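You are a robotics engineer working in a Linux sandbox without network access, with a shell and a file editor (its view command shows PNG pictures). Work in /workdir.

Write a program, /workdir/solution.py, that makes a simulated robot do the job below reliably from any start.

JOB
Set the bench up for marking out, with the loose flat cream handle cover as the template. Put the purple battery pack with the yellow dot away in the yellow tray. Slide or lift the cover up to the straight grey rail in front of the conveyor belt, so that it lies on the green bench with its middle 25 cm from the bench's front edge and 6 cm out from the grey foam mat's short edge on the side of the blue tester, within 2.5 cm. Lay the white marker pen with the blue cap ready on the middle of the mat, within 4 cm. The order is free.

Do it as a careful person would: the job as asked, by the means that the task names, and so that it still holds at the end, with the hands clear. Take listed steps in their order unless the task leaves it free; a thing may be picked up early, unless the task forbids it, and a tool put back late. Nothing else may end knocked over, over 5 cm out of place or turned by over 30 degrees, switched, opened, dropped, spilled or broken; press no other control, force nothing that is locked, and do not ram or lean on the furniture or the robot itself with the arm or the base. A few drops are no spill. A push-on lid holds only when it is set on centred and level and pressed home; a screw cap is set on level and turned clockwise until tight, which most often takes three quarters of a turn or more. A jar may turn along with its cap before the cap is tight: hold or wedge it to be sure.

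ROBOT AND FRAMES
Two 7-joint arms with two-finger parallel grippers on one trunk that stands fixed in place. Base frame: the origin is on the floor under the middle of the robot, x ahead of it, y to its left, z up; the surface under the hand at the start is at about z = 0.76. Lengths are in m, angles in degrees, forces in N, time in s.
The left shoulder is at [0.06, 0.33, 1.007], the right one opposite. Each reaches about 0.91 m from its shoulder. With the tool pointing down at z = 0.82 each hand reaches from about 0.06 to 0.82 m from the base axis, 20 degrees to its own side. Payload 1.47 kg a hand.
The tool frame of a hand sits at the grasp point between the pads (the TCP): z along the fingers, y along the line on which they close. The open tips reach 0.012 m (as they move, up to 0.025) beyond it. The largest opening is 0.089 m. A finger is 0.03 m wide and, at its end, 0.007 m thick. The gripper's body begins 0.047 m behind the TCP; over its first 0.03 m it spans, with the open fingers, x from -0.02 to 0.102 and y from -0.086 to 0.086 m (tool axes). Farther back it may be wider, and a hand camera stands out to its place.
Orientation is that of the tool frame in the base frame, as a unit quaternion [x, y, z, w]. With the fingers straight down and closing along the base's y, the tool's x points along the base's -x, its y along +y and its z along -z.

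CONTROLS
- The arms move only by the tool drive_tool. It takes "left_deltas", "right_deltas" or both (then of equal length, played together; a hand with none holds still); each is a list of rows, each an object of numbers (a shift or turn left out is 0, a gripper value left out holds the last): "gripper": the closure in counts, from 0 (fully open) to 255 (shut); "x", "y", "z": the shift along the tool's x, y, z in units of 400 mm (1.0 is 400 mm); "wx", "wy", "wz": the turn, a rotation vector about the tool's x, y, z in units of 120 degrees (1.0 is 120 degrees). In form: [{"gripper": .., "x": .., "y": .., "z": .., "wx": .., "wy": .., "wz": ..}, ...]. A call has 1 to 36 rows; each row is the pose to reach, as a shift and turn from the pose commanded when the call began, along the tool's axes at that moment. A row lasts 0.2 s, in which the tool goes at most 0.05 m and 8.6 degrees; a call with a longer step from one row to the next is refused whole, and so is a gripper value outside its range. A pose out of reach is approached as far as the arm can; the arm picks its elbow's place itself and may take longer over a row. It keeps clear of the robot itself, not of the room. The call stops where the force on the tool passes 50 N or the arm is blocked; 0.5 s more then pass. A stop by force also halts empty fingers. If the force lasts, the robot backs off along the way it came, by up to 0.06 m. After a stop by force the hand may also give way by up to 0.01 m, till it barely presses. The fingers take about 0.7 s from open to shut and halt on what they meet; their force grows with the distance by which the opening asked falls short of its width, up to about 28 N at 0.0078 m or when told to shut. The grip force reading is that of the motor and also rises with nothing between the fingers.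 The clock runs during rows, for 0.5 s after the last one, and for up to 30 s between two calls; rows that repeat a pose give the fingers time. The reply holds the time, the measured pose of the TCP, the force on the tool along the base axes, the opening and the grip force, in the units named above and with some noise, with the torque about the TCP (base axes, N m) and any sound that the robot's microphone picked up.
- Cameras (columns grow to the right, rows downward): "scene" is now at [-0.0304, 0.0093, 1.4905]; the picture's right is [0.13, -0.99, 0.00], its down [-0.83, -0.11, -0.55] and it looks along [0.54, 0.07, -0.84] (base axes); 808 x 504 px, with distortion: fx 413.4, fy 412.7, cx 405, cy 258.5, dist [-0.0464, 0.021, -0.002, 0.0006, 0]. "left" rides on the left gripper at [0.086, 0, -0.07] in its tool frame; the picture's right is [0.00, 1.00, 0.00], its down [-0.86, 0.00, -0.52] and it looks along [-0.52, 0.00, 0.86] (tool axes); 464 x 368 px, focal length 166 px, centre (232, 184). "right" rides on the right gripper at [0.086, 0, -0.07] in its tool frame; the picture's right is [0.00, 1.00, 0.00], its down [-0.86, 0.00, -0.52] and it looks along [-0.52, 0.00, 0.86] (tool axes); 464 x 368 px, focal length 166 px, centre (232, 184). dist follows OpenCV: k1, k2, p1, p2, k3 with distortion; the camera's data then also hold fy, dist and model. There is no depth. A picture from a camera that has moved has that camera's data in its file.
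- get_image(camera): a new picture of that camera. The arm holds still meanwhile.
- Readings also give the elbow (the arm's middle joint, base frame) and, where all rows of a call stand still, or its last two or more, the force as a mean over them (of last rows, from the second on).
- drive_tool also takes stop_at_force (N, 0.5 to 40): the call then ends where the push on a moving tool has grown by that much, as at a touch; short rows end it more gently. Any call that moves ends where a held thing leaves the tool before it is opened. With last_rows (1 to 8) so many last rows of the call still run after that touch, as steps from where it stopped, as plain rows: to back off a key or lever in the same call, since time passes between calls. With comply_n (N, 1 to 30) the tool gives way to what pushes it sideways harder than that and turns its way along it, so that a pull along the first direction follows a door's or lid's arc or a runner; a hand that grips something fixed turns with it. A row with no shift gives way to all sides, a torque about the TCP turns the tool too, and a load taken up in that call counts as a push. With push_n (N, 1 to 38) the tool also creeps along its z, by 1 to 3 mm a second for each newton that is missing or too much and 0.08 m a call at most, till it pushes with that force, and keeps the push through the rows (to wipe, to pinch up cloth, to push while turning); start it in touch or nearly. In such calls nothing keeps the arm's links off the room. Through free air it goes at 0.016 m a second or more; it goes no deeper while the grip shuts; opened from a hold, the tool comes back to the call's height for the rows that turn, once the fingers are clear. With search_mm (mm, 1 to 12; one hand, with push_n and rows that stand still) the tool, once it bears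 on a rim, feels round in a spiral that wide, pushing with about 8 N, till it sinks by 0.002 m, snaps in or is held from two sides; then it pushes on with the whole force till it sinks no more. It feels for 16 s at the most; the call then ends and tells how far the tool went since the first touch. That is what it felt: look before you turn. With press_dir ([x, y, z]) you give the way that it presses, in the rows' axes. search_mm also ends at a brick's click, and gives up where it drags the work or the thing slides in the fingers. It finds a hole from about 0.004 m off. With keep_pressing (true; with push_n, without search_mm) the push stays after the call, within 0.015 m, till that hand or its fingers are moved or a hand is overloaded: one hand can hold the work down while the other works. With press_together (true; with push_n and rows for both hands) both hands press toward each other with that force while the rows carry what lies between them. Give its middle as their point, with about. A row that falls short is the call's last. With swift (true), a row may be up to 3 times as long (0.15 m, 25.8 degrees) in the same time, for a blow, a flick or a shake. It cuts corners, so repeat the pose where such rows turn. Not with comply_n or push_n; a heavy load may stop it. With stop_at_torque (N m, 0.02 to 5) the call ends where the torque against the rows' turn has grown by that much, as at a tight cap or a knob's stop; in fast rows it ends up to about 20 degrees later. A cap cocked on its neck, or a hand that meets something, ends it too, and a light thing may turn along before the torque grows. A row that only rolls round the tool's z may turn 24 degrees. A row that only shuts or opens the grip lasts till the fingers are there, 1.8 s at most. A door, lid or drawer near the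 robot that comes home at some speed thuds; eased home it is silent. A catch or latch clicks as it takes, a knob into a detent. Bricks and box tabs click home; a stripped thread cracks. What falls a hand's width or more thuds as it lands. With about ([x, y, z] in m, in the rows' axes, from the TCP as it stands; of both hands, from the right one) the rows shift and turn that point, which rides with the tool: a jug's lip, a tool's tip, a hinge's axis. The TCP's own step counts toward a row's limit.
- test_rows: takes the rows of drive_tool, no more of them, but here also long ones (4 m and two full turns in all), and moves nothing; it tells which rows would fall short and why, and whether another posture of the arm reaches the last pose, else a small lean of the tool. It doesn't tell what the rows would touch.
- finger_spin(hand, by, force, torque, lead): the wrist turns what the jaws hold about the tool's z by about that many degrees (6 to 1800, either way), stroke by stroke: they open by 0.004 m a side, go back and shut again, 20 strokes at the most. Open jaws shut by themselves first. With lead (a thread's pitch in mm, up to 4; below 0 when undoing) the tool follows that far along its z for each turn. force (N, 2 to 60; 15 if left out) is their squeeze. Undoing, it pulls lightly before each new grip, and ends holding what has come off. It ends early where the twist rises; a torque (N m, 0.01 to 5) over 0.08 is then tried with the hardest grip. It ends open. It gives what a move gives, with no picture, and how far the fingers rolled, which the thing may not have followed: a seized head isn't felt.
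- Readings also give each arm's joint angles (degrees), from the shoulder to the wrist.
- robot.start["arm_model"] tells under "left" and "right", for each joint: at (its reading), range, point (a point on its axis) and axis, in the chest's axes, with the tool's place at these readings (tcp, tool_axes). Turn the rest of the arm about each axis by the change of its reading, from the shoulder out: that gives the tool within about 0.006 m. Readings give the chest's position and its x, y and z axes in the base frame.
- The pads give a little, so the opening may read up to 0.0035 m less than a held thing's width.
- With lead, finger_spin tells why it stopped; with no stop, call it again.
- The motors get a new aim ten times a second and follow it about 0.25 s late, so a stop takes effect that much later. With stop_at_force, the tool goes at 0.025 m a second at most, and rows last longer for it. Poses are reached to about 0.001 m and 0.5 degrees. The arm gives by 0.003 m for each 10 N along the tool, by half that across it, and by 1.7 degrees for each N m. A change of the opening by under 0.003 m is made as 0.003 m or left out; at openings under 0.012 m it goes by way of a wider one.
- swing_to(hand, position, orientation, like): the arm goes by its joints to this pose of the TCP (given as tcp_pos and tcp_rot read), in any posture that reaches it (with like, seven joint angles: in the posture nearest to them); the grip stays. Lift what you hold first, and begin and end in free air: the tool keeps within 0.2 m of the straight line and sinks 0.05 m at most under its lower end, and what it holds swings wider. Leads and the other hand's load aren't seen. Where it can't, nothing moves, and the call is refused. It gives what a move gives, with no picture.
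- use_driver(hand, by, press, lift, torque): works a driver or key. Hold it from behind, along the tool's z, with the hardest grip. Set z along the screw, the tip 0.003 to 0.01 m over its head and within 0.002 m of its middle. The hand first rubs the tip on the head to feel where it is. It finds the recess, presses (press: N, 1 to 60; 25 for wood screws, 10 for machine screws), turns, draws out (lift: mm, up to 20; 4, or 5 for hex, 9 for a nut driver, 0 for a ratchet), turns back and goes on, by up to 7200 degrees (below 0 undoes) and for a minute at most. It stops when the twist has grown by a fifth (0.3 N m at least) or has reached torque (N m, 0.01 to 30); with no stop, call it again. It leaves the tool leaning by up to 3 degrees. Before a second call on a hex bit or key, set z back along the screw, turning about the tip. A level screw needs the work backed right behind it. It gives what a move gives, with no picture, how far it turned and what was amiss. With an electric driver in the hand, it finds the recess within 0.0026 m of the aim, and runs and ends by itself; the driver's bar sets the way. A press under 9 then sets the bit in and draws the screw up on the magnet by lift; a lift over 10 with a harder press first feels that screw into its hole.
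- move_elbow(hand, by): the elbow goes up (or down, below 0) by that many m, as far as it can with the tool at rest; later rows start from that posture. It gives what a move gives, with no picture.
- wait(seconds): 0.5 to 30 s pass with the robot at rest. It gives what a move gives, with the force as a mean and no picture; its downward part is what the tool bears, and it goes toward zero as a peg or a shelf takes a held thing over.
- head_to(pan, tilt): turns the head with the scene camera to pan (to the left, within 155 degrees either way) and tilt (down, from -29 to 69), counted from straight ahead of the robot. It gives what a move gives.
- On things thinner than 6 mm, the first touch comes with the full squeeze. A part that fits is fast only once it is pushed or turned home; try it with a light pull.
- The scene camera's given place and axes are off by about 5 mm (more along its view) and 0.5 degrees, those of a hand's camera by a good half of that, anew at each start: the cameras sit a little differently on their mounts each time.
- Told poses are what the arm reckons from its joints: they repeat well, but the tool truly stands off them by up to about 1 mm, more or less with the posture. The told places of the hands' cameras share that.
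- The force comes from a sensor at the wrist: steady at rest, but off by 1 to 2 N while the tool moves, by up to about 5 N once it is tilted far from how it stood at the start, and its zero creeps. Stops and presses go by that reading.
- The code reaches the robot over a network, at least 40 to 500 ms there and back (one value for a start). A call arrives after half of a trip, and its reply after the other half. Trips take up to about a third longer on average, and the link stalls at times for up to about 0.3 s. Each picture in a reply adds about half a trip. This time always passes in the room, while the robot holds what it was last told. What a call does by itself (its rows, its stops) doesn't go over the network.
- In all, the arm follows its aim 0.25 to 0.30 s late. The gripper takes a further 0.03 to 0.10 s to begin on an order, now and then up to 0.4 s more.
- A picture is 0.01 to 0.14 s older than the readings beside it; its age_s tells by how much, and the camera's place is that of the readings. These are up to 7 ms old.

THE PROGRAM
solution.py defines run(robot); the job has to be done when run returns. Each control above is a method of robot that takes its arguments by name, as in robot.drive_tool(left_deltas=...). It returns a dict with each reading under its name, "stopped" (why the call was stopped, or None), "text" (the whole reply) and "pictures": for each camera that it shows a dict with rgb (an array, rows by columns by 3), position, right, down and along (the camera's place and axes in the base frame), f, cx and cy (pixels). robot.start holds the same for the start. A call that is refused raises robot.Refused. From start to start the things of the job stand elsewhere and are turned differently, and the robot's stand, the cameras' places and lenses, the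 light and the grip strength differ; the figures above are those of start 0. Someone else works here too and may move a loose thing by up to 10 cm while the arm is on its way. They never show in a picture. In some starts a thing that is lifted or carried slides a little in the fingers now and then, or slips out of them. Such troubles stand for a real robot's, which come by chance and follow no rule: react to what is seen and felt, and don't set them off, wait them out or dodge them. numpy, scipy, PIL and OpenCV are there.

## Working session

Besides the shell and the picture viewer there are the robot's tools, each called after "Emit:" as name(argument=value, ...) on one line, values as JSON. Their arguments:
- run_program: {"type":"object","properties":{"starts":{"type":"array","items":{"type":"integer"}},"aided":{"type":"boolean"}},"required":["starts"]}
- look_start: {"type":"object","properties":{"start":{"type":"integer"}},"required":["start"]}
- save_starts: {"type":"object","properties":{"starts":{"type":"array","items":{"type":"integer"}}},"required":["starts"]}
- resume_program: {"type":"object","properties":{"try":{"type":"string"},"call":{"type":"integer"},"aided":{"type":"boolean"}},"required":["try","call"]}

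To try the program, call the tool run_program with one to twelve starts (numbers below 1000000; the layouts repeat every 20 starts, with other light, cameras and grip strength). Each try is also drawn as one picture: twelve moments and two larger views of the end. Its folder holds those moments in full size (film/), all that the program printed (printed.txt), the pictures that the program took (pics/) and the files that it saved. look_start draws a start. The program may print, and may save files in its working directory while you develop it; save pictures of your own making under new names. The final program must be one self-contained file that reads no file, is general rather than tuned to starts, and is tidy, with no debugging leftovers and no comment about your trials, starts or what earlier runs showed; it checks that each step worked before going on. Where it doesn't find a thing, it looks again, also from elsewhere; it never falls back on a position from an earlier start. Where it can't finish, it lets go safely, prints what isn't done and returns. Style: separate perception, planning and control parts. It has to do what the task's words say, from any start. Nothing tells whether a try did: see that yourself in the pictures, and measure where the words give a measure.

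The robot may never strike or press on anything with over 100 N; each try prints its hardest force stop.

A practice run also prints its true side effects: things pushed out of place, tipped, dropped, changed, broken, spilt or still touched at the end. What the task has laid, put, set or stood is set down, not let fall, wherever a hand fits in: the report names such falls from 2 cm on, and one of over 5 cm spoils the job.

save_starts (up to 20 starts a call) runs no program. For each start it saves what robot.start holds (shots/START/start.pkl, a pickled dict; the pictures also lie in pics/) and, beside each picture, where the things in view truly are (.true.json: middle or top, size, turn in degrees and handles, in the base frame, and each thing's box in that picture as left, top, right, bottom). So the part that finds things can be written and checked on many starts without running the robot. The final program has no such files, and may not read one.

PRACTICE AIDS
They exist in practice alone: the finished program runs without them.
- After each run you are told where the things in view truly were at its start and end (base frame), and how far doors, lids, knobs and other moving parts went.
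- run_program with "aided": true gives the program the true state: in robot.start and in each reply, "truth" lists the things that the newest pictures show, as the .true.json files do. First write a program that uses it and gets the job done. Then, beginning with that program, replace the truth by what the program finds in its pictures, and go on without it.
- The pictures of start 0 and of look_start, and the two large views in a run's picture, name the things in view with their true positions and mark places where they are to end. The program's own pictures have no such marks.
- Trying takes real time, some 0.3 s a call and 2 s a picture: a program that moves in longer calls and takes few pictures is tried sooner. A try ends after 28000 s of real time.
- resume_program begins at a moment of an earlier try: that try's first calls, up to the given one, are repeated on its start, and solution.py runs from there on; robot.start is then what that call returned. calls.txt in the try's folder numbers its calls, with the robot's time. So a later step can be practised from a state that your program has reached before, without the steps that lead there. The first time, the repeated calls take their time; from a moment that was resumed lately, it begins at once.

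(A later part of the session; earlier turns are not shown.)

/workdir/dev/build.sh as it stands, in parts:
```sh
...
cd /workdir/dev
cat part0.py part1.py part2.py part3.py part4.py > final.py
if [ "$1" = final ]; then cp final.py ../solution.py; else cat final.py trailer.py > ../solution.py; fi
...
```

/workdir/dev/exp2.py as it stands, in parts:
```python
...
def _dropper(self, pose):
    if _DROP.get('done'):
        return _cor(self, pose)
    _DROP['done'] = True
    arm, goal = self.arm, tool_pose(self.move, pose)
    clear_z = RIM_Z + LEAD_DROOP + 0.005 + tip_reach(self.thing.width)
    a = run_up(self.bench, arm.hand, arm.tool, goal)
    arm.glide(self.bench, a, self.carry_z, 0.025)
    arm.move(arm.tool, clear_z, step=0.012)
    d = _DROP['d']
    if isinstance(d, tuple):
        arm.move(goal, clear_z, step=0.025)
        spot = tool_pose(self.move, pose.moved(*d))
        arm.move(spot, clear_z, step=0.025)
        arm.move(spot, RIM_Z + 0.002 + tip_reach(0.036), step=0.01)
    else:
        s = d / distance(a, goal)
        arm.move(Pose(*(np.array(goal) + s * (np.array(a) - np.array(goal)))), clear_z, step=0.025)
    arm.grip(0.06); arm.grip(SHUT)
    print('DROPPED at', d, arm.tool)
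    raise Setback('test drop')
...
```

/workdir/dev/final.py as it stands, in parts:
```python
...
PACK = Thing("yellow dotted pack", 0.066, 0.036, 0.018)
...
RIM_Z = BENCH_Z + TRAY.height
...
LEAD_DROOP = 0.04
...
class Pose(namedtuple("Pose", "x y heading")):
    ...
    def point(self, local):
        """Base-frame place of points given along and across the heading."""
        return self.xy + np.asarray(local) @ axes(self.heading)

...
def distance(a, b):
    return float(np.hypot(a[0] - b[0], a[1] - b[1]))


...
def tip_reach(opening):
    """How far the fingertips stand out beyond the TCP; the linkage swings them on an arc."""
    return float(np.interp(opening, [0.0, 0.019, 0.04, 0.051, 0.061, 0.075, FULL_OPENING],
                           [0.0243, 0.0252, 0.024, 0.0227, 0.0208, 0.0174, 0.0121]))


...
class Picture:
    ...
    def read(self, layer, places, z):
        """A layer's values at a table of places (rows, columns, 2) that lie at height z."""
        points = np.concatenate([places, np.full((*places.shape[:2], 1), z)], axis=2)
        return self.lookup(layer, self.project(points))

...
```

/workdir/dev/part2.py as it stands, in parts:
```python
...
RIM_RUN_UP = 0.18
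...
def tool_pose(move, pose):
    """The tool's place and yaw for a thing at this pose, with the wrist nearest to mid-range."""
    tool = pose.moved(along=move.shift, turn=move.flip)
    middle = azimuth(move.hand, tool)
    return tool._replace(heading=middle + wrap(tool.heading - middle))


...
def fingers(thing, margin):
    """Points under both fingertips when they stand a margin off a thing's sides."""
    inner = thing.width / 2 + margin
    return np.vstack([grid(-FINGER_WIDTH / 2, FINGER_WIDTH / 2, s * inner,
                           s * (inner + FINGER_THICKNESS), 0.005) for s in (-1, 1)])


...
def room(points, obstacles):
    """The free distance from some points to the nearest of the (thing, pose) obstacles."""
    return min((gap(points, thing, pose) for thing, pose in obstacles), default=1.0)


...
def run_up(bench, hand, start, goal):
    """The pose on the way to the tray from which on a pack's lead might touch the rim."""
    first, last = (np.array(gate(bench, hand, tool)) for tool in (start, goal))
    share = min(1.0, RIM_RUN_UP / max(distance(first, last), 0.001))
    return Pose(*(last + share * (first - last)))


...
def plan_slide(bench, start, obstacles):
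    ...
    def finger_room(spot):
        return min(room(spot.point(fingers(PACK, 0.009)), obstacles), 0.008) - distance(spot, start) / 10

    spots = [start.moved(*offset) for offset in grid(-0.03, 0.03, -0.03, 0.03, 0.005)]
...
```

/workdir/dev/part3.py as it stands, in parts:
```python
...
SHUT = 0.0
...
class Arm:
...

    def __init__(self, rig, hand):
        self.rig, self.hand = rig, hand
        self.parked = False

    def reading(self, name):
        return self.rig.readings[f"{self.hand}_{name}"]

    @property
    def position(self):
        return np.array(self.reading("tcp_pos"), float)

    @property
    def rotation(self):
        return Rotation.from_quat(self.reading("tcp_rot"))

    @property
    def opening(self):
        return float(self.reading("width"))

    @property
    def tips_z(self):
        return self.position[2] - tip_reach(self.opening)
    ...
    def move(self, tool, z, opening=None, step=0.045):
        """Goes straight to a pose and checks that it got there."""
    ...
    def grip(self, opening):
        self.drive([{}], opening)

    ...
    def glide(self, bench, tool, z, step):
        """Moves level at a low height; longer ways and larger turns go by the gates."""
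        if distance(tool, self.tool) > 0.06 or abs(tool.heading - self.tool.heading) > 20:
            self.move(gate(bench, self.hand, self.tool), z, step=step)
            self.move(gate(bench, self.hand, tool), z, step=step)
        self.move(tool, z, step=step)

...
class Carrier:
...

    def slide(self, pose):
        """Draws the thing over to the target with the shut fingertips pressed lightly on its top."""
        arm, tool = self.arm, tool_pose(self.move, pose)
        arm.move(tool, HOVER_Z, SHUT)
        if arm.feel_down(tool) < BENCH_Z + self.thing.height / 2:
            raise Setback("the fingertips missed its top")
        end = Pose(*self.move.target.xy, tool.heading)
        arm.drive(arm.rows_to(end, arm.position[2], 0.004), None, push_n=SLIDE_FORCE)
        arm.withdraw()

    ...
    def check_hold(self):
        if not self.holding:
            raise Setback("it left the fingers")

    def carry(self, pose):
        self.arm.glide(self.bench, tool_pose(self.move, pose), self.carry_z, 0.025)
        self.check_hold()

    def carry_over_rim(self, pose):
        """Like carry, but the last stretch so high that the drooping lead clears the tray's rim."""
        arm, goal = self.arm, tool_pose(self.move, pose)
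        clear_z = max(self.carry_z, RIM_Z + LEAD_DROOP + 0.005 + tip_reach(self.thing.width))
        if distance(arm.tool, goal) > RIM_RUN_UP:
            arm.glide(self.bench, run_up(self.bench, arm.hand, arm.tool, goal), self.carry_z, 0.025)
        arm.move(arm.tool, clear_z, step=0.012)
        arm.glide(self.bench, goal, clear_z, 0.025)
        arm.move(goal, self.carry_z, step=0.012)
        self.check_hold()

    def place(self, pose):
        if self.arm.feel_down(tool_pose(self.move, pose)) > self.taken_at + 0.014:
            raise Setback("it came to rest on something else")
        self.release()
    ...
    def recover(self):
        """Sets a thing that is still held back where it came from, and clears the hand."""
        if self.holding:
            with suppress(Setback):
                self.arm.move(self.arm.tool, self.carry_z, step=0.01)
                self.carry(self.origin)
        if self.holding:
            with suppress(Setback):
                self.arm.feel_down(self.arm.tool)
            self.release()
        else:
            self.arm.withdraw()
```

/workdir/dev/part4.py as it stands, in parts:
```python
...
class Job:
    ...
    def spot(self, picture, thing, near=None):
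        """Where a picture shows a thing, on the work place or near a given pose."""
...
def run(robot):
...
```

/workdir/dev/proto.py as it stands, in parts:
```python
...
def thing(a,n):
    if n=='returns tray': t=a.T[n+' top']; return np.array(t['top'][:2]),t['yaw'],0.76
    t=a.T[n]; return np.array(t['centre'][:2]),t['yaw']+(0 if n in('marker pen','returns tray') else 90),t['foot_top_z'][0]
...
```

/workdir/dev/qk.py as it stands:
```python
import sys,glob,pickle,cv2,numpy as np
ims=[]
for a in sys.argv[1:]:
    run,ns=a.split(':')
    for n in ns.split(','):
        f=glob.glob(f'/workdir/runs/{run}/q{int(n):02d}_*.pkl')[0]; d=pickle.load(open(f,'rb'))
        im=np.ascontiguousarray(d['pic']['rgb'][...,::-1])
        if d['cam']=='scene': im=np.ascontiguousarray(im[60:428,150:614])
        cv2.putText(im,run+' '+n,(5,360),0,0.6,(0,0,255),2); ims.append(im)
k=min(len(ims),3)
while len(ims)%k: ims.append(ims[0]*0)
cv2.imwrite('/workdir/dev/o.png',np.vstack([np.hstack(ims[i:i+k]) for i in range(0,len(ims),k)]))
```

```bash
cd /workdir; for s in 0 1; do echo ---- $s; grep -A200 "^DROPPED" runs/012_start$s/printed.txt | grep -v "CAND handle\|CAND marker\|SPOT handle\|SPOT marker\|CAND yellow dot" | sed 's/np.float64//g; s/stopped in row \([0-9]*\) (right hand): the force on.*/TOUCH/; s/ el [0-9.]*//' | head -58 | cut -c1-130; done; for s in 16 4; do echo ---- $s; grep -A200 "^DROPPED" runs/012_start$s/printed.txt | grep  "PLAN\|^yel\|SPOT yel\|pic\|^Not" | sed 's/np.float64//g' | cut -c1-130 | head -18; done
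```

```text
---- 0
DROPPED at 0.0 Pose(x=(0.5354), y=(-0.2279), heading=(4.586770164772478))
yellow dotted pack: test drop
  . drive r t110.8 [0.5354, -0.2279, 0.8601] w0.0888 F[-0.1, 0.4, 0.1] j7 4.9  
  . pic 13 right 
  . SPOT yellow dotted pack (0.534, -0.227, 181.635)
  . PLAN yellow dotted pack (('right', (0.0), 180, 0.005), (0.535, -0.228, 184.678), False)
  . drive r t112.4 [0.5335, -0.2267, 0.8444] w0.0888 F[-0.2, 0.0, 0.1] j7 7.2  
  . pic 14 right 
  . SPOT yellow dotted pack (0.534, -0.227, 181.667)
  . drive r t114.6 [0.5343, -0.227, 0.8452] w0.0459 F[-0.1, 0.2, -0.1] j7 7.0  
  . drive r t116.1 [0.5337, -0.2277, 0.818] w0.0459 F[-0.1, 0.4, 0.0] j7 5.5  
  . drive r t119.8 [0.5343, -0.227, 0.7899] w0.0459 F[-0.1, 0.3, 0.1] j7 4.5 TOUCH
  . drive r t120.8 [0.5329, -0.2274, 0.7919] w0.0459 F[0.0, 0.3, -0.2] j7 4.1  
  . drive r t122.6 [0.5331, -0.2275, 0.7918] w0.036 F[-0.1, 0.3, -0.1] j7 4.0  
  . pic 15 right 
  . held_shift 0.0020000000000000018
  . drive r t124.9 [0.5345, -0.2269, 0.8369] w0.036 F[-0.1, 0.1, -1.2] j7 6.6  
  . drive r t126.2 [0.5345, -0.2271, 0.8597] w0.036 F[-0.5, 0.9, -1.9] j7 7.5  
  . drive r t127.2 [0.5348, -0.2284, 0.8587] w0.036 F[-0.1, 0.4, -1.1] j7 3.7  
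  . drive r t128.4 [0.5359, -0.2286, 0.8371] w0.036 F[0.1, 0.6, -0.8] j7 3.7  
  . pic 16 right 
  . tray_lies_at True
  . drive r t133.7 [0.5341, -0.2276, 0.7923] w0.036 F[0.4, 0.3, -0.1] j7 2.0 TOUCH
  . drive r t135.0 [0.535, -0.2276, 0.7923] w0.0465 F[0.0, 0.3, -0.1] j7 2.0  
  . drive r t136.6 [0.5347, -0.2282, 0.8448] w0.0465 F[0.0, -0.5, 0.2] j7 3.4  
  . drive r t138.1 [0.5347, -0.228, 0.8446] w0.0888 F[-0.2, 0.0, -0.2] j7 3.4  
  . pic 17 right 
  . SPOT yellow dotted pack (0.534, -0.226, 184.902)
  . drive r t140.3 [0.5349, -0.2282, 0.9999] w0.0888 F[0.3, 0.1, 0.1] j7 7.0  
  . drive r t142.8 [0.4212, -0.5002, 1.12] w0.0888 F[-0.1, 0.2, -0.4] j7 -16.6  
  . pic 18 scene 
  . CAND yellow tray [(0.6, (0.483, -0.247, 4.096))]
  . SPOT yellow dotted pack (0.527, -0.232, 183.077)
  . pic 19 scene 
  . CAND yellow tray [(0.59, (0.483, -0.247, 4.004))]
  . SPOT yellow dotted pack (0.527, -0.232, 182.971)
Not done: the handle cover has not been set down in its place.
Not done: the marker pen has not been set down in its place.
                                                                                                                                  
---- 1
DROPPED at (-0.05, 0, 0) Pose(x=(0.5551), y=(-0.1427), heading=(36.36267385730626))
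yellow dotted pack: test drop
  . drive r t81.6 [0.5547, -0.1426, 0.8353] w0.0364 F[0.1, -0.2, -0.3] j7 -13.6  
  . drive r t85.7 [0.4156, 0.218, 0.8335] w0.0364 F[0.3, 0.1, -0.9] j7 -4.5  
  . drive r t87.0 [0.366, 0.2184, 0.8355] w0.0364 F[0.5, -0.3, -0.2] j7 0.1  
  . drive r t90.2 [0.3659, 0.2195, 0.8113] w0.0364 F[0.1, 0.3, 0.8] j7 0.4 TOUCH
  . drive r t91.5 [0.3659, 0.2194, 0.8113] w0.0464 F[0.3, 0.2, 0.4] j7 0.4  
  . drive r t93.0 [0.3657, 0.2196, 0.8457] w0.0464 F[0.2, 0.1, 0.3] j7 -0.1  
  . drive r t94.5 [0.3657, 0.2195, 0.845] w0.0888 F[0.1, 0.0, 0.4] j7 -0.1  
  . pic 10 right 
  . SPOT yellow dotted pack (0.356, 0.199, 248.755)
  . PLAN yellow dotted pack (('right', (0.0), 180, 0.009), (0.515, -0.172, 216.577), False)
  . drive r t96.2 [0.355, 0.1993, 0.8448] w0.0888 F[0.1, -0.3, 0.8] j7 0.0  
  . pic 11 right 
  . SPOT yellow dotted pack (0.356, 0.2, 248.063)
  . drive r t98.0 [0.358, 0.2007, 0.8452] w0.054 F[0.1, -0.1, 0.4] j7 0.4  
  . drive r t99.4 [0.3563, 0.1997, 0.8176] w0.054 F[0.4, -0.1, 0.5] j7 1.2  
  . drive r t103.2 [0.3555, 0.1995, 0.7875] w0.054 F[-0.3, 0.1, 0.8] j7 1.5 TOUCH
  . drive r t104.2 [0.3569, 0.2007, 0.7907] w0.054 F[0.7, -0.1, 0.7] j7 1.9  
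  . drive r t105.5 [0.3571, 0.2007, 0.7909] w0.036 F[0.9, -0.3, 0.8] j7 1.9  
  . pic 12 right 
  . held_shift -0.0019999999999999983
  . drive r t108.0 [0.3565, 0.2, 0.8358] w0.036 F[0.3, 0.2, -1.1] j7 0.8  
  . drive r t109.4 [0.4156, 0.2006, 0.8355] w0.036 F[0.0, 0.3, -0.5] j7 -4.8  
  . drive r t112.1 [0.4679, 0.0012, 0.8356] w0.036 F[0.5, 0.1, -0.7] j7 -7.9  
  . drive r t113.4 [0.4674, 0.0012, 0.8593] w0.036 F[0.1, -0.1, -0.6] j7 -8.4  
  . drive r t115.9 [0.5137, -0.1721, 0.8595] w0.036 F[-0.1, -0.1, -0.7] j7 -16.3  
  . drive r t117.0 [0.5154, -0.1721, 0.8587] w0.036 F[0.5, -0.2, -0.7] j7 -16.3  
  . drive r t118.3 [0.5144, -0.1708, 0.8365] w0.036 F[0.3, 0.1, -0.8] j7 -15.7  
  . pic 13 right 
  . tray_lies_at False
yellow dotted pack: the tray is not where it was
  . drive r t123.0 [0.4157, 0.1996, 0.8355] w0.036 F[0.6, 0.2, -1.0] j7 -3.9  
  . drive r t124.5 [0.3564, 0.1994, 0.8359] w0.036 F[0.4, 0.1, -1.0] j7 0.9  
  . drive r t129.4 [0.3572, 0.1996, 0.7911] w0.036 F[-0.1, -0.4, 0.4] j7 1.8 TOUCH
  . drive r t130.7 [0.3572, 0.1996, 0.791] w0.046 F[0.4, -0.1, 0.5] j7 1.8  
  . drive r t132.4 [0.3562, 0.1993, 0.8449] w0.046 F[0.2, -0.4, -0.2] j7 0.7  
  . drive r t133.9 [0.3562, 0.1995, 0.8449] w0.0884 F[0.1, -0.3, 0.6] j7 0.7  
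  . pic 14 right 
  . SPOT yellow dotted pack (0.355, 0.2, 247.792)
  . drive r t135.8 [0.4166, 0.1995, 0.8448] w0.0884 F[0.3, -0.2, 0.7] j7 -4.6  
  . drive r t138.3 [0.4136, 0.1996, 0.9994] w0.0884 F[0.6, 0.0, 0.3] j7 -6.1  
  . drive r t143.4 [0.4186, -0.5003, 1.1221] w0.0884 F[0.2, 0.4, 0.5] j7 -20.1  
  . pic 15 scene 
  . CAND yellow tray [(0.62, (0.438, -0.076, 63.034))]
  . drive r t148.3 [0.4387, -0.0769, 1.0005] w0.0884 F[0.2, -0.1, 0.2] j7 -56.3  
  . pic 16 right 
  . drive r t154.3 [0.4379, -0.0754, 1.0012] w0.0884 F[-0.2, 0.2, 0.7] j7 123.6  
  . pic 17 right 
  . CAND yellow tray [(0.48, (0.436, -0.074, 63.53))]
  . CAND yellow tray [(0.5, (0.44, -0.075, 63.491))]
  . TRAY (0.438, -0.075, 63.51) [(0.436, -0.124, 236.366)]
  . PLAN yellow dotted pack (('left', (0.0), 0, 0.009), (0.45, -0.027, 243.51), False)
  . drive r t158.5 [0.4201, -0.5001, 1.1207] w0.0884 F[0.2, -0.4, 0.4] j7 -14.6  
  . drive l t163.2 [0.4152, 0.2011, 1.0003] w0.0888 F[0.0, 0.0, 0.3] j7 -99.2  
  . drive l t165.0 [0.415, 0.198, 0.844] w0.0888 F[-0.2, 0.2, 0.1] j7 -95.2  
  . drive l t166.1 [0.4159, 0.1981, 0.8454] w0.0888 F[-0.2, 0.3, 0.2] j7 -94.5  
  . drive l t167.2 [0.4163, 0.1991, 0.8456] w0.0888 F[-0.1, 0.2, 0.2] j7 -95.6  
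---- 16
yellow dotted pack: test drop
  . pic 10 right 
  . SPOT yellow dotted pack (0.368, 0.128, 124.933)
  . PLAN yellow dotted pack (('right', (0.0), 180, 0.009), (0.475, -0.209, 249.052), False)
  . pic 11 right 
  . SPOT yellow dotted pack (0.368, 0.129, 124.431)
  . pic 12 right 
  . pic 13 right 
  . pic 14 right 
  . SPOT yellow dotted pack (0.474, -0.208, 249.228)
  . pic 15 scene 
  . SPOT yellow dotted pack (0.477, -0.207, 250.143)
  . pic 16 scene 
  . SPOT yellow dotted pack (0.477, -0.207, 249.923)
Not done: the handle cover has not been set down in its place.
Not done: the marker pen has not been set down in its place.
---- 4
yellow dotted pack: test drop
  . pic 10 right 
  . SPOT yellow dotted pack (0.453, -0.277, 265.53)
  . PLAN yellow dotted pack (('right', (-0.012), 180, 0.005), (0.45, -0.236, 272.823), False)
  . pic 11 right 
  . SPOT yellow dotted pack (0.453, -0.276, 264.965)
  . pic 12 right 
  . pic 13 right 
  . pic 14 right 
  . SPOT yellow dotted pack (0.447, -0.238, 273.239)
  . pic 15 scene 
  . SPOT yellow dotted pack (0.451, -0.237, 89.845)
  . pic 16 scene 
  . SPOT yellow dotted pack (0.451, -0.237, 89.88)
Not done: the handle cover has not been set down in its place.
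Not done: the marker pen has not been set down in its place.
```

```bash
cd /workdir/dev; python3 - <<'EOF'
def sub(f, a, b):
    s = open(f).read(); assert s.count(a) == 1, (f, a, s.count(a)); open(f, 'w').write(s.replace(a, b))
sub('part3.py', '''    def slide(self, pose):''', '''    @property
    def clear_z(self):
        """So high that even a drooping lead clears the tray's rim."""
        droop = LEAD_DROOP if self.thing is PACK else 0.0
        return max(self.carry_z, RIM_Z + droop + 0.005 + tip_reach(self.thing.width))

    def slide(self, pose):''')
sub('part3.py', '''    def carry(self, pose):
        self.arm.glide(self.bench, tool_pose(self.move, pose), self.carry_z, 0.025)
        self.check_hold()

    def carry_over_rim(self, pose):
        """Like carry, but the last stretch so high that the drooping lead clears the tray's rim."""
        arm, goal = self.arm, tool_pose(self.move, pose)
        clear_z = max(self.carry_z, RIM_Z + LEAD_DROOP + 0.005 + tip_reach(self.thing.width))
        if distance(arm.tool, goal) > RIM_RUN_UP:
            arm.glide(self.bench, run_up(self.bench, arm.hand, arm.tool, goal), self.carry_z, 0.025)
        arm.move(arm.tool, clear_z, step=0.012)
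        arm.glide(self.bench, goal, clear_z, 0.025)
        arm.move(goal, self.carry_z, step=0.012)
        self.check_hold()
''', '''    def carry(self, pose):
        self.arm.glide(self.bench, tool_pose(self.move, pose), self.carry_z, 0.025)
        self.check_hold()

    def carry_high(self, pose):
        arm, goal = self.arm, tool_pose(self.move, pose)
        arm.move(arm.tool, self.clear_z, step=0.012)
        arm.glide(self.bench, goal, self.clear_z, 0.025)
        arm.move(goal, self.carry_z, step=0.012)
        self.check_hold()

    def carry_to_tray(self, pose):
        """Low for as long as the rim is far off, and high for the last stretch."""
        arm, goal = self.arm, tool_pose(self.move, pose)
        if distance(arm.tool, goal) > RIM_RUN_UP:
            arm.glide(self.bench, run_up(self.bench, arm.hand, arm.tool, goal), self.carry_z, 0.025)
        self.carry_high(pose)
''')
sub('part3.py', '''                self.arm.move(self.arm.tool, self.carry_z, step=0.01)
                self.carry(self.origin)
''', '''                self.carry_high(self.origin)
''')
sub('part4.py', 'carry_over_rim', 'carry_to_tray')
sub('part2.py', '''        return min(room(spot.point(fingers(PACK, 0.009)), obstacles), 0.008) - distance(spot, start) / 10
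''', '''        free = room(spot.point(fingers(PACK, 0.009)), obstacles)
        return min(free, 0.008) - distance(spot, start) / 10
''')
s=open('exp2.py').read().replace('carry_over_rim','carry_to_tray').replace("arm.grip(0.06); arm.grip(SHUT)","arm.grip(0.06); arm.move(arm.tool, 0.875, step=0.012); arm.grip(SHUT)")
open('exp2.py','w').write(s)
EOF
./build.sh; (cat final.py trailer.py; echo "DROPS={7.4:(0,-0.04,70),-5.2:(-0.05,0,0),2.8:(0,-0.04,0),3.3:(-0.066,0,0),-13.2:0.045,-10.9:0.1}"; cat exp2.py) > ../solution.py; python3 -c "import sys; sys.path.insert(0,'/workdir'); import solution"
```

```text
1176 final.py
```

Emit:
run_program(starts=[0,1,2,16])

```text
start 0: the program ran to its end; ended at 253 s after 142 calls; force stops 0; side effects: none; picture: runs/013_start0/film.png
truly, at the start (base frame, m): yellow dotted pack middle [0.418, 0.097, 0.774], turned -16.0 degrees; returns tray top [0.487, -0.242, 0.762], turned -176.0 degrees; handle cover middle [0.47, 0.325, 0.771], turned -90.0 degrees; rail right of the mat top [0.645, -0.035, 0.76], turned -90.0 degrees; marker pen middle [0.601, 0.13, 0.774], turned 152.0 degrees; foam mat top [0.52, 0.19, 0.765], turned -90.0 degrees; right flap of the carton of battery packs middle [0.522, 0.464, 0.922], turned to 170.1 degrees (shut 0.0, open 170.0); backing paper middle [0.523, -0.058, 0.761], its own corners [[0.507, -0.069, 0.76], [0.523, -0.077, 0.76], [0.537, -0.048, 0.768], [0.522, -0.039, 0.763]], 100% lying open; returns tray middle [0.487, -0.242, 0.775], turned -176.0 degrees; red dotted pack middle [0.442, -0.269, 0.773], turned -93.0 degrees; backing paper middle [0.554, -0.073, 0.761], its own corners [[0.54, -0.068, 0.76], [0.549, -0.087, 0.76], [0.566, -0.077, 0.767],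 [0.559, -0.059, 0.76]], 100% lying open; backing paper middle [0.554, -0.038, 0.761], its own corners [[0.556, -0.023, 0.76], [0.538, -0.036, 0.76], [0.552, -0.052, 0.767], [0.569, -0.041, 0.76]], 100% lying open; tester power switch middle [0.573, -0.343, 0.807], turned to -0.0 degrees (shut 0.0, open 24.0); battery pack middle [0.495, 0.429, 0.769], turned -117.0 degrees; battery pack middle [0.542, 0.438, 0.793], turned 170.0 degrees; battery pack middle [0.506, 0.554, 0.885], turned -78.0 degrees
truly, at the end (base frame, m): yellow dotted pack middle [0.532, -0.203, 0.79], turned 158.0 degrees; returns tray top [0.487, -0.242, 0.762], turned -176.0 degrees; handle cover middle [0.47, 0.325, 0.771], turned -90.0 degrees; rail right of the mat top [0.645, -0.035, 0.76], turned -90.0 degrees; marker pen middle [0.601, 0.13, 0.774], turned 152.0 degrees; foam mat top [0.52, 0.19, 0.765], turned -90.0 degrees; near flap of the carton of battery packs middle [0.333, 0.631, 0.963], turned to 92.0 degrees (shut 0.0, open 120.0); right flap of the carton of battery packs middle [0.522, 0.464, 0.922], turned to 170.1 degrees (shut 0.0, open 170.0); battery pack middle [0.506, 0.554, 0.885], turned -78.0 degrees; battery pack middle [0.54, 0.591, 0.886], turned 123.0 degrees; battery pack middle [0.458, 0.593, 0.855], turned 60.0 degrees; battery pack middle [0.401, 0.652, 0.874], turned 31.0 degrees; battery pack middle [0.371, 0.602, 0.851], turned 87.0 degrees; battery pack middle [0.57, 0.558, 0.874], turned -67.0 degrees; battery pack middle [0.436, 0.584, 0.837], turned 38.0 degrees; battery pack middle [0.596, 0.589, 0.894], turned -2.0 degrees
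truly, parts that move: right flap of the carton of battery packs turns from 0 (shut) to 170 (open) degrees: 170.1 at the start, 170.1 to 170.1 on the way, 170.1 at the end; tester power switch turns from 0 (shut) to 24 (open) degrees: -0 at the start, -0 to -0 on the way, -0 at the end; near flap of the carton of battery packs turns from 0 (shut) to 120 (open) degrees: 92 at the start, 92 to 92 on the way, 92 at the end; test button slides from 0 (shut) to 4 (open) mm: -0 at the start, -0 to -0 on the way, -0 at the end; charger power switch turns from 0 (shut) to 24 (open) degrees: -0 at the start, -0 to -0 on the way, -0 at the end; gauge vane turns from 0 (shut) to 360 (open) degrees: 0 at the start, 0 to 0 on the way, 0 at the end

start 1: the program ran to its end; ended at 240 s after 122 calls; force stops 0; side effects: none; picture: runs/013_start1/film.png
truly, at the start (base frame, m): yellow dotted pack middle [0.368, 0.218, 0.774], turned 162.0 degrees; returns tray top [0.481, -0.209, 0.762], turned -144.0 degrees; handle cover middle [0.434, 0.317, 0.771], turned -90.0 degrees; rail right of the mat top [0.595, 0.015, 0.76], turned -90.0 degrees; marker pen middle [0.516, 0.161, 0.774], turned 53.0 degrees; foam mat top [0.47, 0.24, 0.765], turned -90.0 degrees; right flap of the carton of battery packs middle [0.472, 0.514, 0.922], turned to 170.1 degrees (shut 0.0, open 170.0); battery plug middle [0.534, 0.592, 0.903], turned 56.0 degrees; battery pack middle [0.492, 0.488, 0.793], turned 170.0 degrees; backing paper middle [0.473, -0.008, 0.761], its own corners [[0.457, -0.019, 0.76], [0.473, -0.027, 0.76], [0.487, 0.002, 0.768], [0.472, 0.011, 0.763]], 100% lying open; backing paper middle [0.504, -0.022, 0.761], its own corners [[0.49, -0.018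, 0.76], [0.499, -0.036, 0.76], [0.516, -0.027, 0.767], [0.509, -0.008, 0.76]], 100% lying open; battery pack middle [0.456, 0.604, 0.885], turned -78.0 degrees; backing paper middle [0.504, 0.012, 0.761], its own corners [[0.506, 0.027, 0.76], [0.488, 0.014, 0.76], [0.502, -0.002, 0.767], [0.519, 0.01, 0.76]], 100% lying open; battery pack middle [0.52, 0.608, 0.874], turned -67.0 degrees; battery pack middle [0.445, 0.479, 0.769], turned -117.0 degrees; battery pack middle [0.558, 0.516, 0.787], turned -108.0 degrees
truly, at the end (base frame, m): yellow dotted pack middle [0.531, -0.158, 0.786], turned 131.0 degrees; returns tray top [0.481, -0.209, 0.762], turned -144.0 degrees; handle cover middle [0.434, 0.317, 0.771], turned -90.0 degrees; rail right of the mat top [0.595, 0.015, 0.76], turned -90.0 degrees; marker pen middle [0.516, 0.161, 0.774], turned 53.0 degrees; foam mat top [0.47, 0.24, 0.765], turned -90.0 degrees; right flap of the carton of battery packs middle [0.472, 0.514, 0.922], turned to 170.1 degrees (shut 0.0, open 170.0); battery pack middle [0.456, 0.604, 0.885], turned -78.0 degrees; near flap of the carton of battery packs middle [0.283, 0.682, 0.963], turned to 92.0 degrees (shut 0.0, open 120.0); battery pack middle [0.49, 0.641, 0.886], turned 123.0 degrees; battery pack middle [0.52, 0.608, 0.874], turned -67.0 degrees; battery pack middle [0.546, 0.64, 0.894], turned -2.0 degrees; battery pack middle [0.408, 0.644, 0.855], turned 60.0 degrees; gauge vane middle [0.475, -0.7, 0.894], turned to 0.0 degrees (shut 0.0, open 360.0); battery pack middle [0.385, 0.634, 0.837], turned 38.0 degrees; battery pack middle [0.458, 0.668, 0.854], turned 74.0 degrees
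truly, parts that move: right flap of the carton of battery packs turns from 0 (shut) to 170 (open) degrees: 170.1 at the start, 170.1 to 170.1 on the way, 170.1 at the end; gauge vane turns from 0 (shut) to 360 (open) degrees: 0 at the start, 0 to 0 on the way, 0 at the end; near flap of the carton of battery packs turns from 0 (shut) to 120 (open) degrees: 92 at the start, 92 to 92 on the way, 92 at the end; charger power switch turns from 0 (shut) to 24 (open) degrees: -0 at the start, -0 to -0 on the way, -0 at the end; test button slides from 0 (shut) to 4 (open) mm: -0 at the start, -0 to -0 on the way, -0 at the end; tester power switch turns from 0 (shut) to 24 (open) degrees: -0 at the start, -0 to -0 on the way, -0 at the end

start 2: the program ran to its end; ended at 213 s after 116 calls; force stops 0; side effects: none; picture: runs/013_start2/film.png
truly, at the start (base frame, m): yellow dotted pack middle [0.46, 0.078, 0.774], turned 171.0 degrees; returns tray top [0.547, -0.209, 0.762], turned -151.0 degrees; handle cover middle [0.433, 0.16, 0.771], turned -90.0 degrees; rail right of the mat top [0.645, 0.015, 0.76], turned -90.0 degrees; marker pen middle [0.436, 0.315, 0.774], turned -133.0 degrees; foam mat top [0.52, 0.24, 0.765], turned -90.0 degrees; returns tray middle [0.547, -0.209, 0.775], turned -151.0 degrees; red dotted pack middle [0.517, -0.252, 0.773], turned -68.0 degrees; backing paper middle [0.523, -0.008, 0.761], its own corners [[0.507, -0.019, 0.76], [0.523, -0.027, 0.76], [0.537, 0.002, 0.768], [0.522, 0.011, 0.763]], 100% lying open; tester power switch middle [0.573, -0.293, 0.807], turned to -0.0 degrees (shut 0.0, open 24.0); backing paper middle [0.554, -0.023, 0.761], its own corners [[0.54, -0.018, 0.76], [0.549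, -0.037, 0.76], [0.566, -0.027, 0.767], [0.559, -0.009, 0.76]], 100% lying open; backing paper middle [0.554, 0.012, 0.761], its own corners [[0.556, 0.027, 0.76], [0.538, 0.014, 0.76], [0.552, -0.002, 0.767], [0.569, 0.009, 0.76]], 100% lying open; right flap of the carton of battery packs middle [0.522, 0.514, 0.922], turned to 170.1 degrees (shut 0.0, open 170.0); test button middle [0.576, -0.375, 0.809], slid to -0.0 (shut 0.0, open 0.004); battery pack middle [0.495, 0.479, 0.769], turned -117.0 degrees; battery pack middle [0.542, 0.488, 0.793], turned 170.0 degrees
truly, at the end (base frame, m): yellow dotted pack middle [0.576, -0.159, 0.782], turned 125.0 degrees; returns tray top [0.547, -0.209, 0.762], turned -151.0 degrees; handle cover middle [0.433, 0.16, 0.771], turned -90.0 degrees; rail right of the mat top [0.645, 0.015, 0.76], turned -90.0 degrees; marker pen middle [0.436, 0.315, 0.774], turned -133.0 degrees; foam mat top [0.52, 0.24, 0.765], turned -90.0 degrees; right flap of the carton of battery packs middle [0.522, 0.514, 0.922], turned to 170.1 degrees (shut 0.0, open 170.0); near flap of the carton of battery packs middle [0.333, 0.681, 0.963], turned to 92.0 degrees (shut 0.0, open 120.0); battery pack middle [0.506, 0.604, 0.885], turned -78.0 degrees; battery pack middle [0.54, 0.641, 0.886], turned 123.0 degrees; battery pack middle [0.458, 0.643, 0.855], turned 60.0 degrees; battery pack middle [0.57, 0.608, 0.874], turned -67.0 degrees; battery pack middle [0.371, 0.652, 0.851], turned 87.0 degrees; battery pack middle [0.436, 0.634, 0.837], turned 38.0 degrees; battery pack middle [0.401, 0.702, 0.874], turned 31.0 degrees; gauge vane middle [0.525, -0.7, 0.894], turned to 0.0 degrees (shut 0.0, open 360.0)
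truly, parts that move: tester power switch turns from 0 (shut) to 24 (open) degrees: -0 at the start, -0 to -0 on the way, -0 at the end; right flap of the carton of battery packs turns from 0 (shut) to 170 (open) degrees: 170.1 at the start, 170.1 to 170.1 on the way, 170.1 at the end; test button slides from 0 (shut) to 4 (open) mm: -0 at the start, -0 to -0 on the way, -0 at the end; near flap of the carton of battery packs turns from 0 (shut) to 120 (open) degrees: 92 at the start, 92 to 92 on the way, 92 at the end; gauge vane turns from 0 (shut) to 360 (open) degrees: 0 at the start, 0 to 0 on the way, 0 at the end; charger power switch turns from 0 (shut) to 24 (open) degrees: -0 at the start, -0 to -0 on the way, -0 at the end

start 16: the program ran to its end; ended at 153 s after 105 calls; force stops 0; side effects: none; picture: runs/013_start16/film.png
truly, at the start (base frame, m): yellow dotted pack middle [0.361, 0.138, 0.774], turned 35.0 degrees; returns tray top [0.468, -0.258, 0.762], turned -111.0 degrees; handle cover middle [0.508, 0.08, 0.771], turned -90.0 degrees; rail right of the mat top [0.595, -0.035, 0.76], turned -90.0 degrees; marker pen middle [0.444, 0.307, 0.774], turned -64.0 degrees; foam mat top [0.47, 0.19, 0.765], turned -90.0 degrees; right flap of the carton of battery packs middle [0.472, 0.464, 0.922], turned to 170.1 degrees (shut 0.0, open 170.0); tester power switch middle [0.523, -0.343, 0.807], turned to -0.0 degrees (shut 0.0, open 24.0); plug of the red dotted pack middle [0.506, -0.22, 0.766], turned -10.0 degrees; returns tray middle [0.468, -0.258, 0.775], turned -111.0 degrees; red dotted pack middle [0.473, -0.31, 0.773], turned -28.0 degrees; backing paper middle [0.504, -0.073, 0.761], its own corners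 [[0.49, -0.068, 0.76], [0.499, -0.087, 0.76], [0.516, -0.077, 0.767], [0.509, -0.059, 0.76]], 100% lying open; test button middle [0.526, -0.425, 0.809], slid to -0.0 (shut 0.0, open 0.004); backing paper middle [0.504, -0.038, 0.761], its own corners [[0.506, -0.023, 0.76], [0.488, -0.036, 0.76], [0.502, -0.052, 0.767], [0.519, -0.041, 0.76]], 100% lying open; backing paper middle [0.473, -0.058, 0.761], its own corners [[0.457, -0.069, 0.76], [0.473, -0.077, 0.76], [0.487, -0.048, 0.768], [0.472, -0.039, 0.763]], 100% lying open; battery pack middle [0.492, 0.438, 0.793], turned 170.0 degrees
truly, at the end (base frame, m): yellow dotted pack middle [0.507, -0.122, 0.779], turned 169.0 degrees; returns tray top [0.468, -0.258, 0.762], turned -111.0 degrees; handle cover middle [0.508, 0.08, 0.771], turned -90.0 degrees; rail right of the mat top [0.595, -0.035, 0.76], turned -90.0 degrees; marker pen middle [0.444, 0.307, 0.774], turned -64.0 degrees; foam mat top [0.47, 0.19, 0.765], turned -90.0 degrees; right flap of the carton of battery packs middle [0.472, 0.464, 0.922], turned to 170.1 degrees (shut 0.0, open 170.0); battery pack middle [0.456, 0.554, 0.885], turned -78.0 degrees; near flap of the carton of battery packs middle [0.283, 0.631, 0.963], turned to 92.0 degrees (shut 0.0, open 120.0); battery plug middle [0.413, 0.603, 0.881], turned 70.0 degrees; battery pack middle [0.49, 0.591, 0.886], turned 123.0 degrees; battery pack middle [0.52, 0.558, 0.874], turned -67.0 degrees; battery plug middle [0.37, 0.583, 0.865], turned 112.0 degrees; battery pack middle [0.546, 0.589, 0.894], turned -2.0 degrees; battery pack middle [0.408, 0.593, 0.855], turned 60.0 degrees; battery pack middle [0.458, 0.618, 0.854], turned 74.0 degrees
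truly, parts that move: right flap of the carton of battery packs turns from 0 (shut) to 170 (open) degrees: 170.1 at the start, 170.1 to 170.1 on the way, 170.1 at the end; tester power switch turns from 0 (shut) to 24 (open) degrees: -0 at the start, -0 to -0 on the way, -0 at the end; test button slides from 0 (shut) to 4 (open) mm: -0 at the start, -0 to -0 on the way, -0 at the end; near flap of the carton of battery packs turns from 0 (shut) to 120 (open) degrees: 92 at the start, 92 to 92 on the way, 92 at the end
```

```bash
cd /workdir; for s in 0 1 2 16; do echo ---- $s; grep -A400 "^DROPPED" runs/013_start$s/printed.txt | grep  "PLAN\|^yel\|SPOT yel\|pic\|force on the tool ch\|held_sh" | sed 's/np.float64//g; s/stopped in row \([0-9]*\) (right hand): the force on.*/TOUCH/; s/ el [0-9.]*//; s/yellow dotted pack//' | cut -c1-110 | head -11; done; cd dev; python3 - <<'EOF'
import re,subprocess
args=[]
for s in (0,1,2,16):
    L=open(f'/workdir/runs/013_start{s}/printed.txt').read().split('DROPPED')[1]
    args.append(f"013_start{s}:"+re.findall(r'pic (\d+)',L)[1])
subprocess.run(['python3','qk.py']+args)
EOF
```

```text
---- 0
: test drop
  . pic 13 right 
  . SPOT  (0.526, -0.209, 37.79)
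  . PLAN  (('right', (0.0), 0, 0.009), (0.482, 0.062, 314.908), False)
  . pic 14 right 
  . SPOT  None
  . pic 15 scene 
  . SPOT  (0.537, -0.21, 218.17)
  . PLAN  (('right', (0.0), 180, 0.009), (0.535, -0.229, 184.486), False)
  . pic 16 right 
  . SPOT  None
---- 1
: test drop
  . pic 10 right 
  . SPOT  (0.528, -0.158, 223.395)
  . PLAN  (('right', (0.012), 180, 0.005), (0.515, -0.172, 216.544), False)
  . pic 11 right 
  . SPOT  (0.529, -0.159, 221.347)
  . drive r t94.8 [0.521, -0.1665, 0.791] w0.0464 F[-0.4, -0.1, 1.3] j7 -18.9 TOUCH
  . pic 12 right 
  . held_shift -0.006000000000000002
: the fingers did not close on it as planned
  . pic 13 right 
---- 2
: test drop
  . pic 10 right 
  . SPOT  (0.567, -0.166, 194.133)
  . PLAN  (('right', 0.0, 180, 0.0), (0.583, -0.188, 194.133), True)
  . pic 11 right 
  . SPOT  None
  . pic 12 scene 
  . SPOT  (0.587, -0.158, 36.31)
  . PLAN  (('right', 0.0, 0, 0.0), (0.601, -0.178, 36.31), True)
  . pic 13 right 
  . SPOT  (0.563, -0.168, 13.534)
---- 16
: test drop
  . pic 10 right 
  . SPOT  None
  . pic 11 scene 
  . SPOT  (0.51, -0.13, 282.809)
  . PLAN  (('right', (-0.012), 180, 0.009), (0.475, -0.21, 248.992), False)
  . pic 12 right 
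  . SPOT  (0.496, -0.168, 302.251)
  . PLAN  (('right', (0.0), 180, 0.009), (0.475, -0.21, 248.992), False)
  . pic 13 right 
  . SPOT  (0.509, -0.138, 264.95)
```

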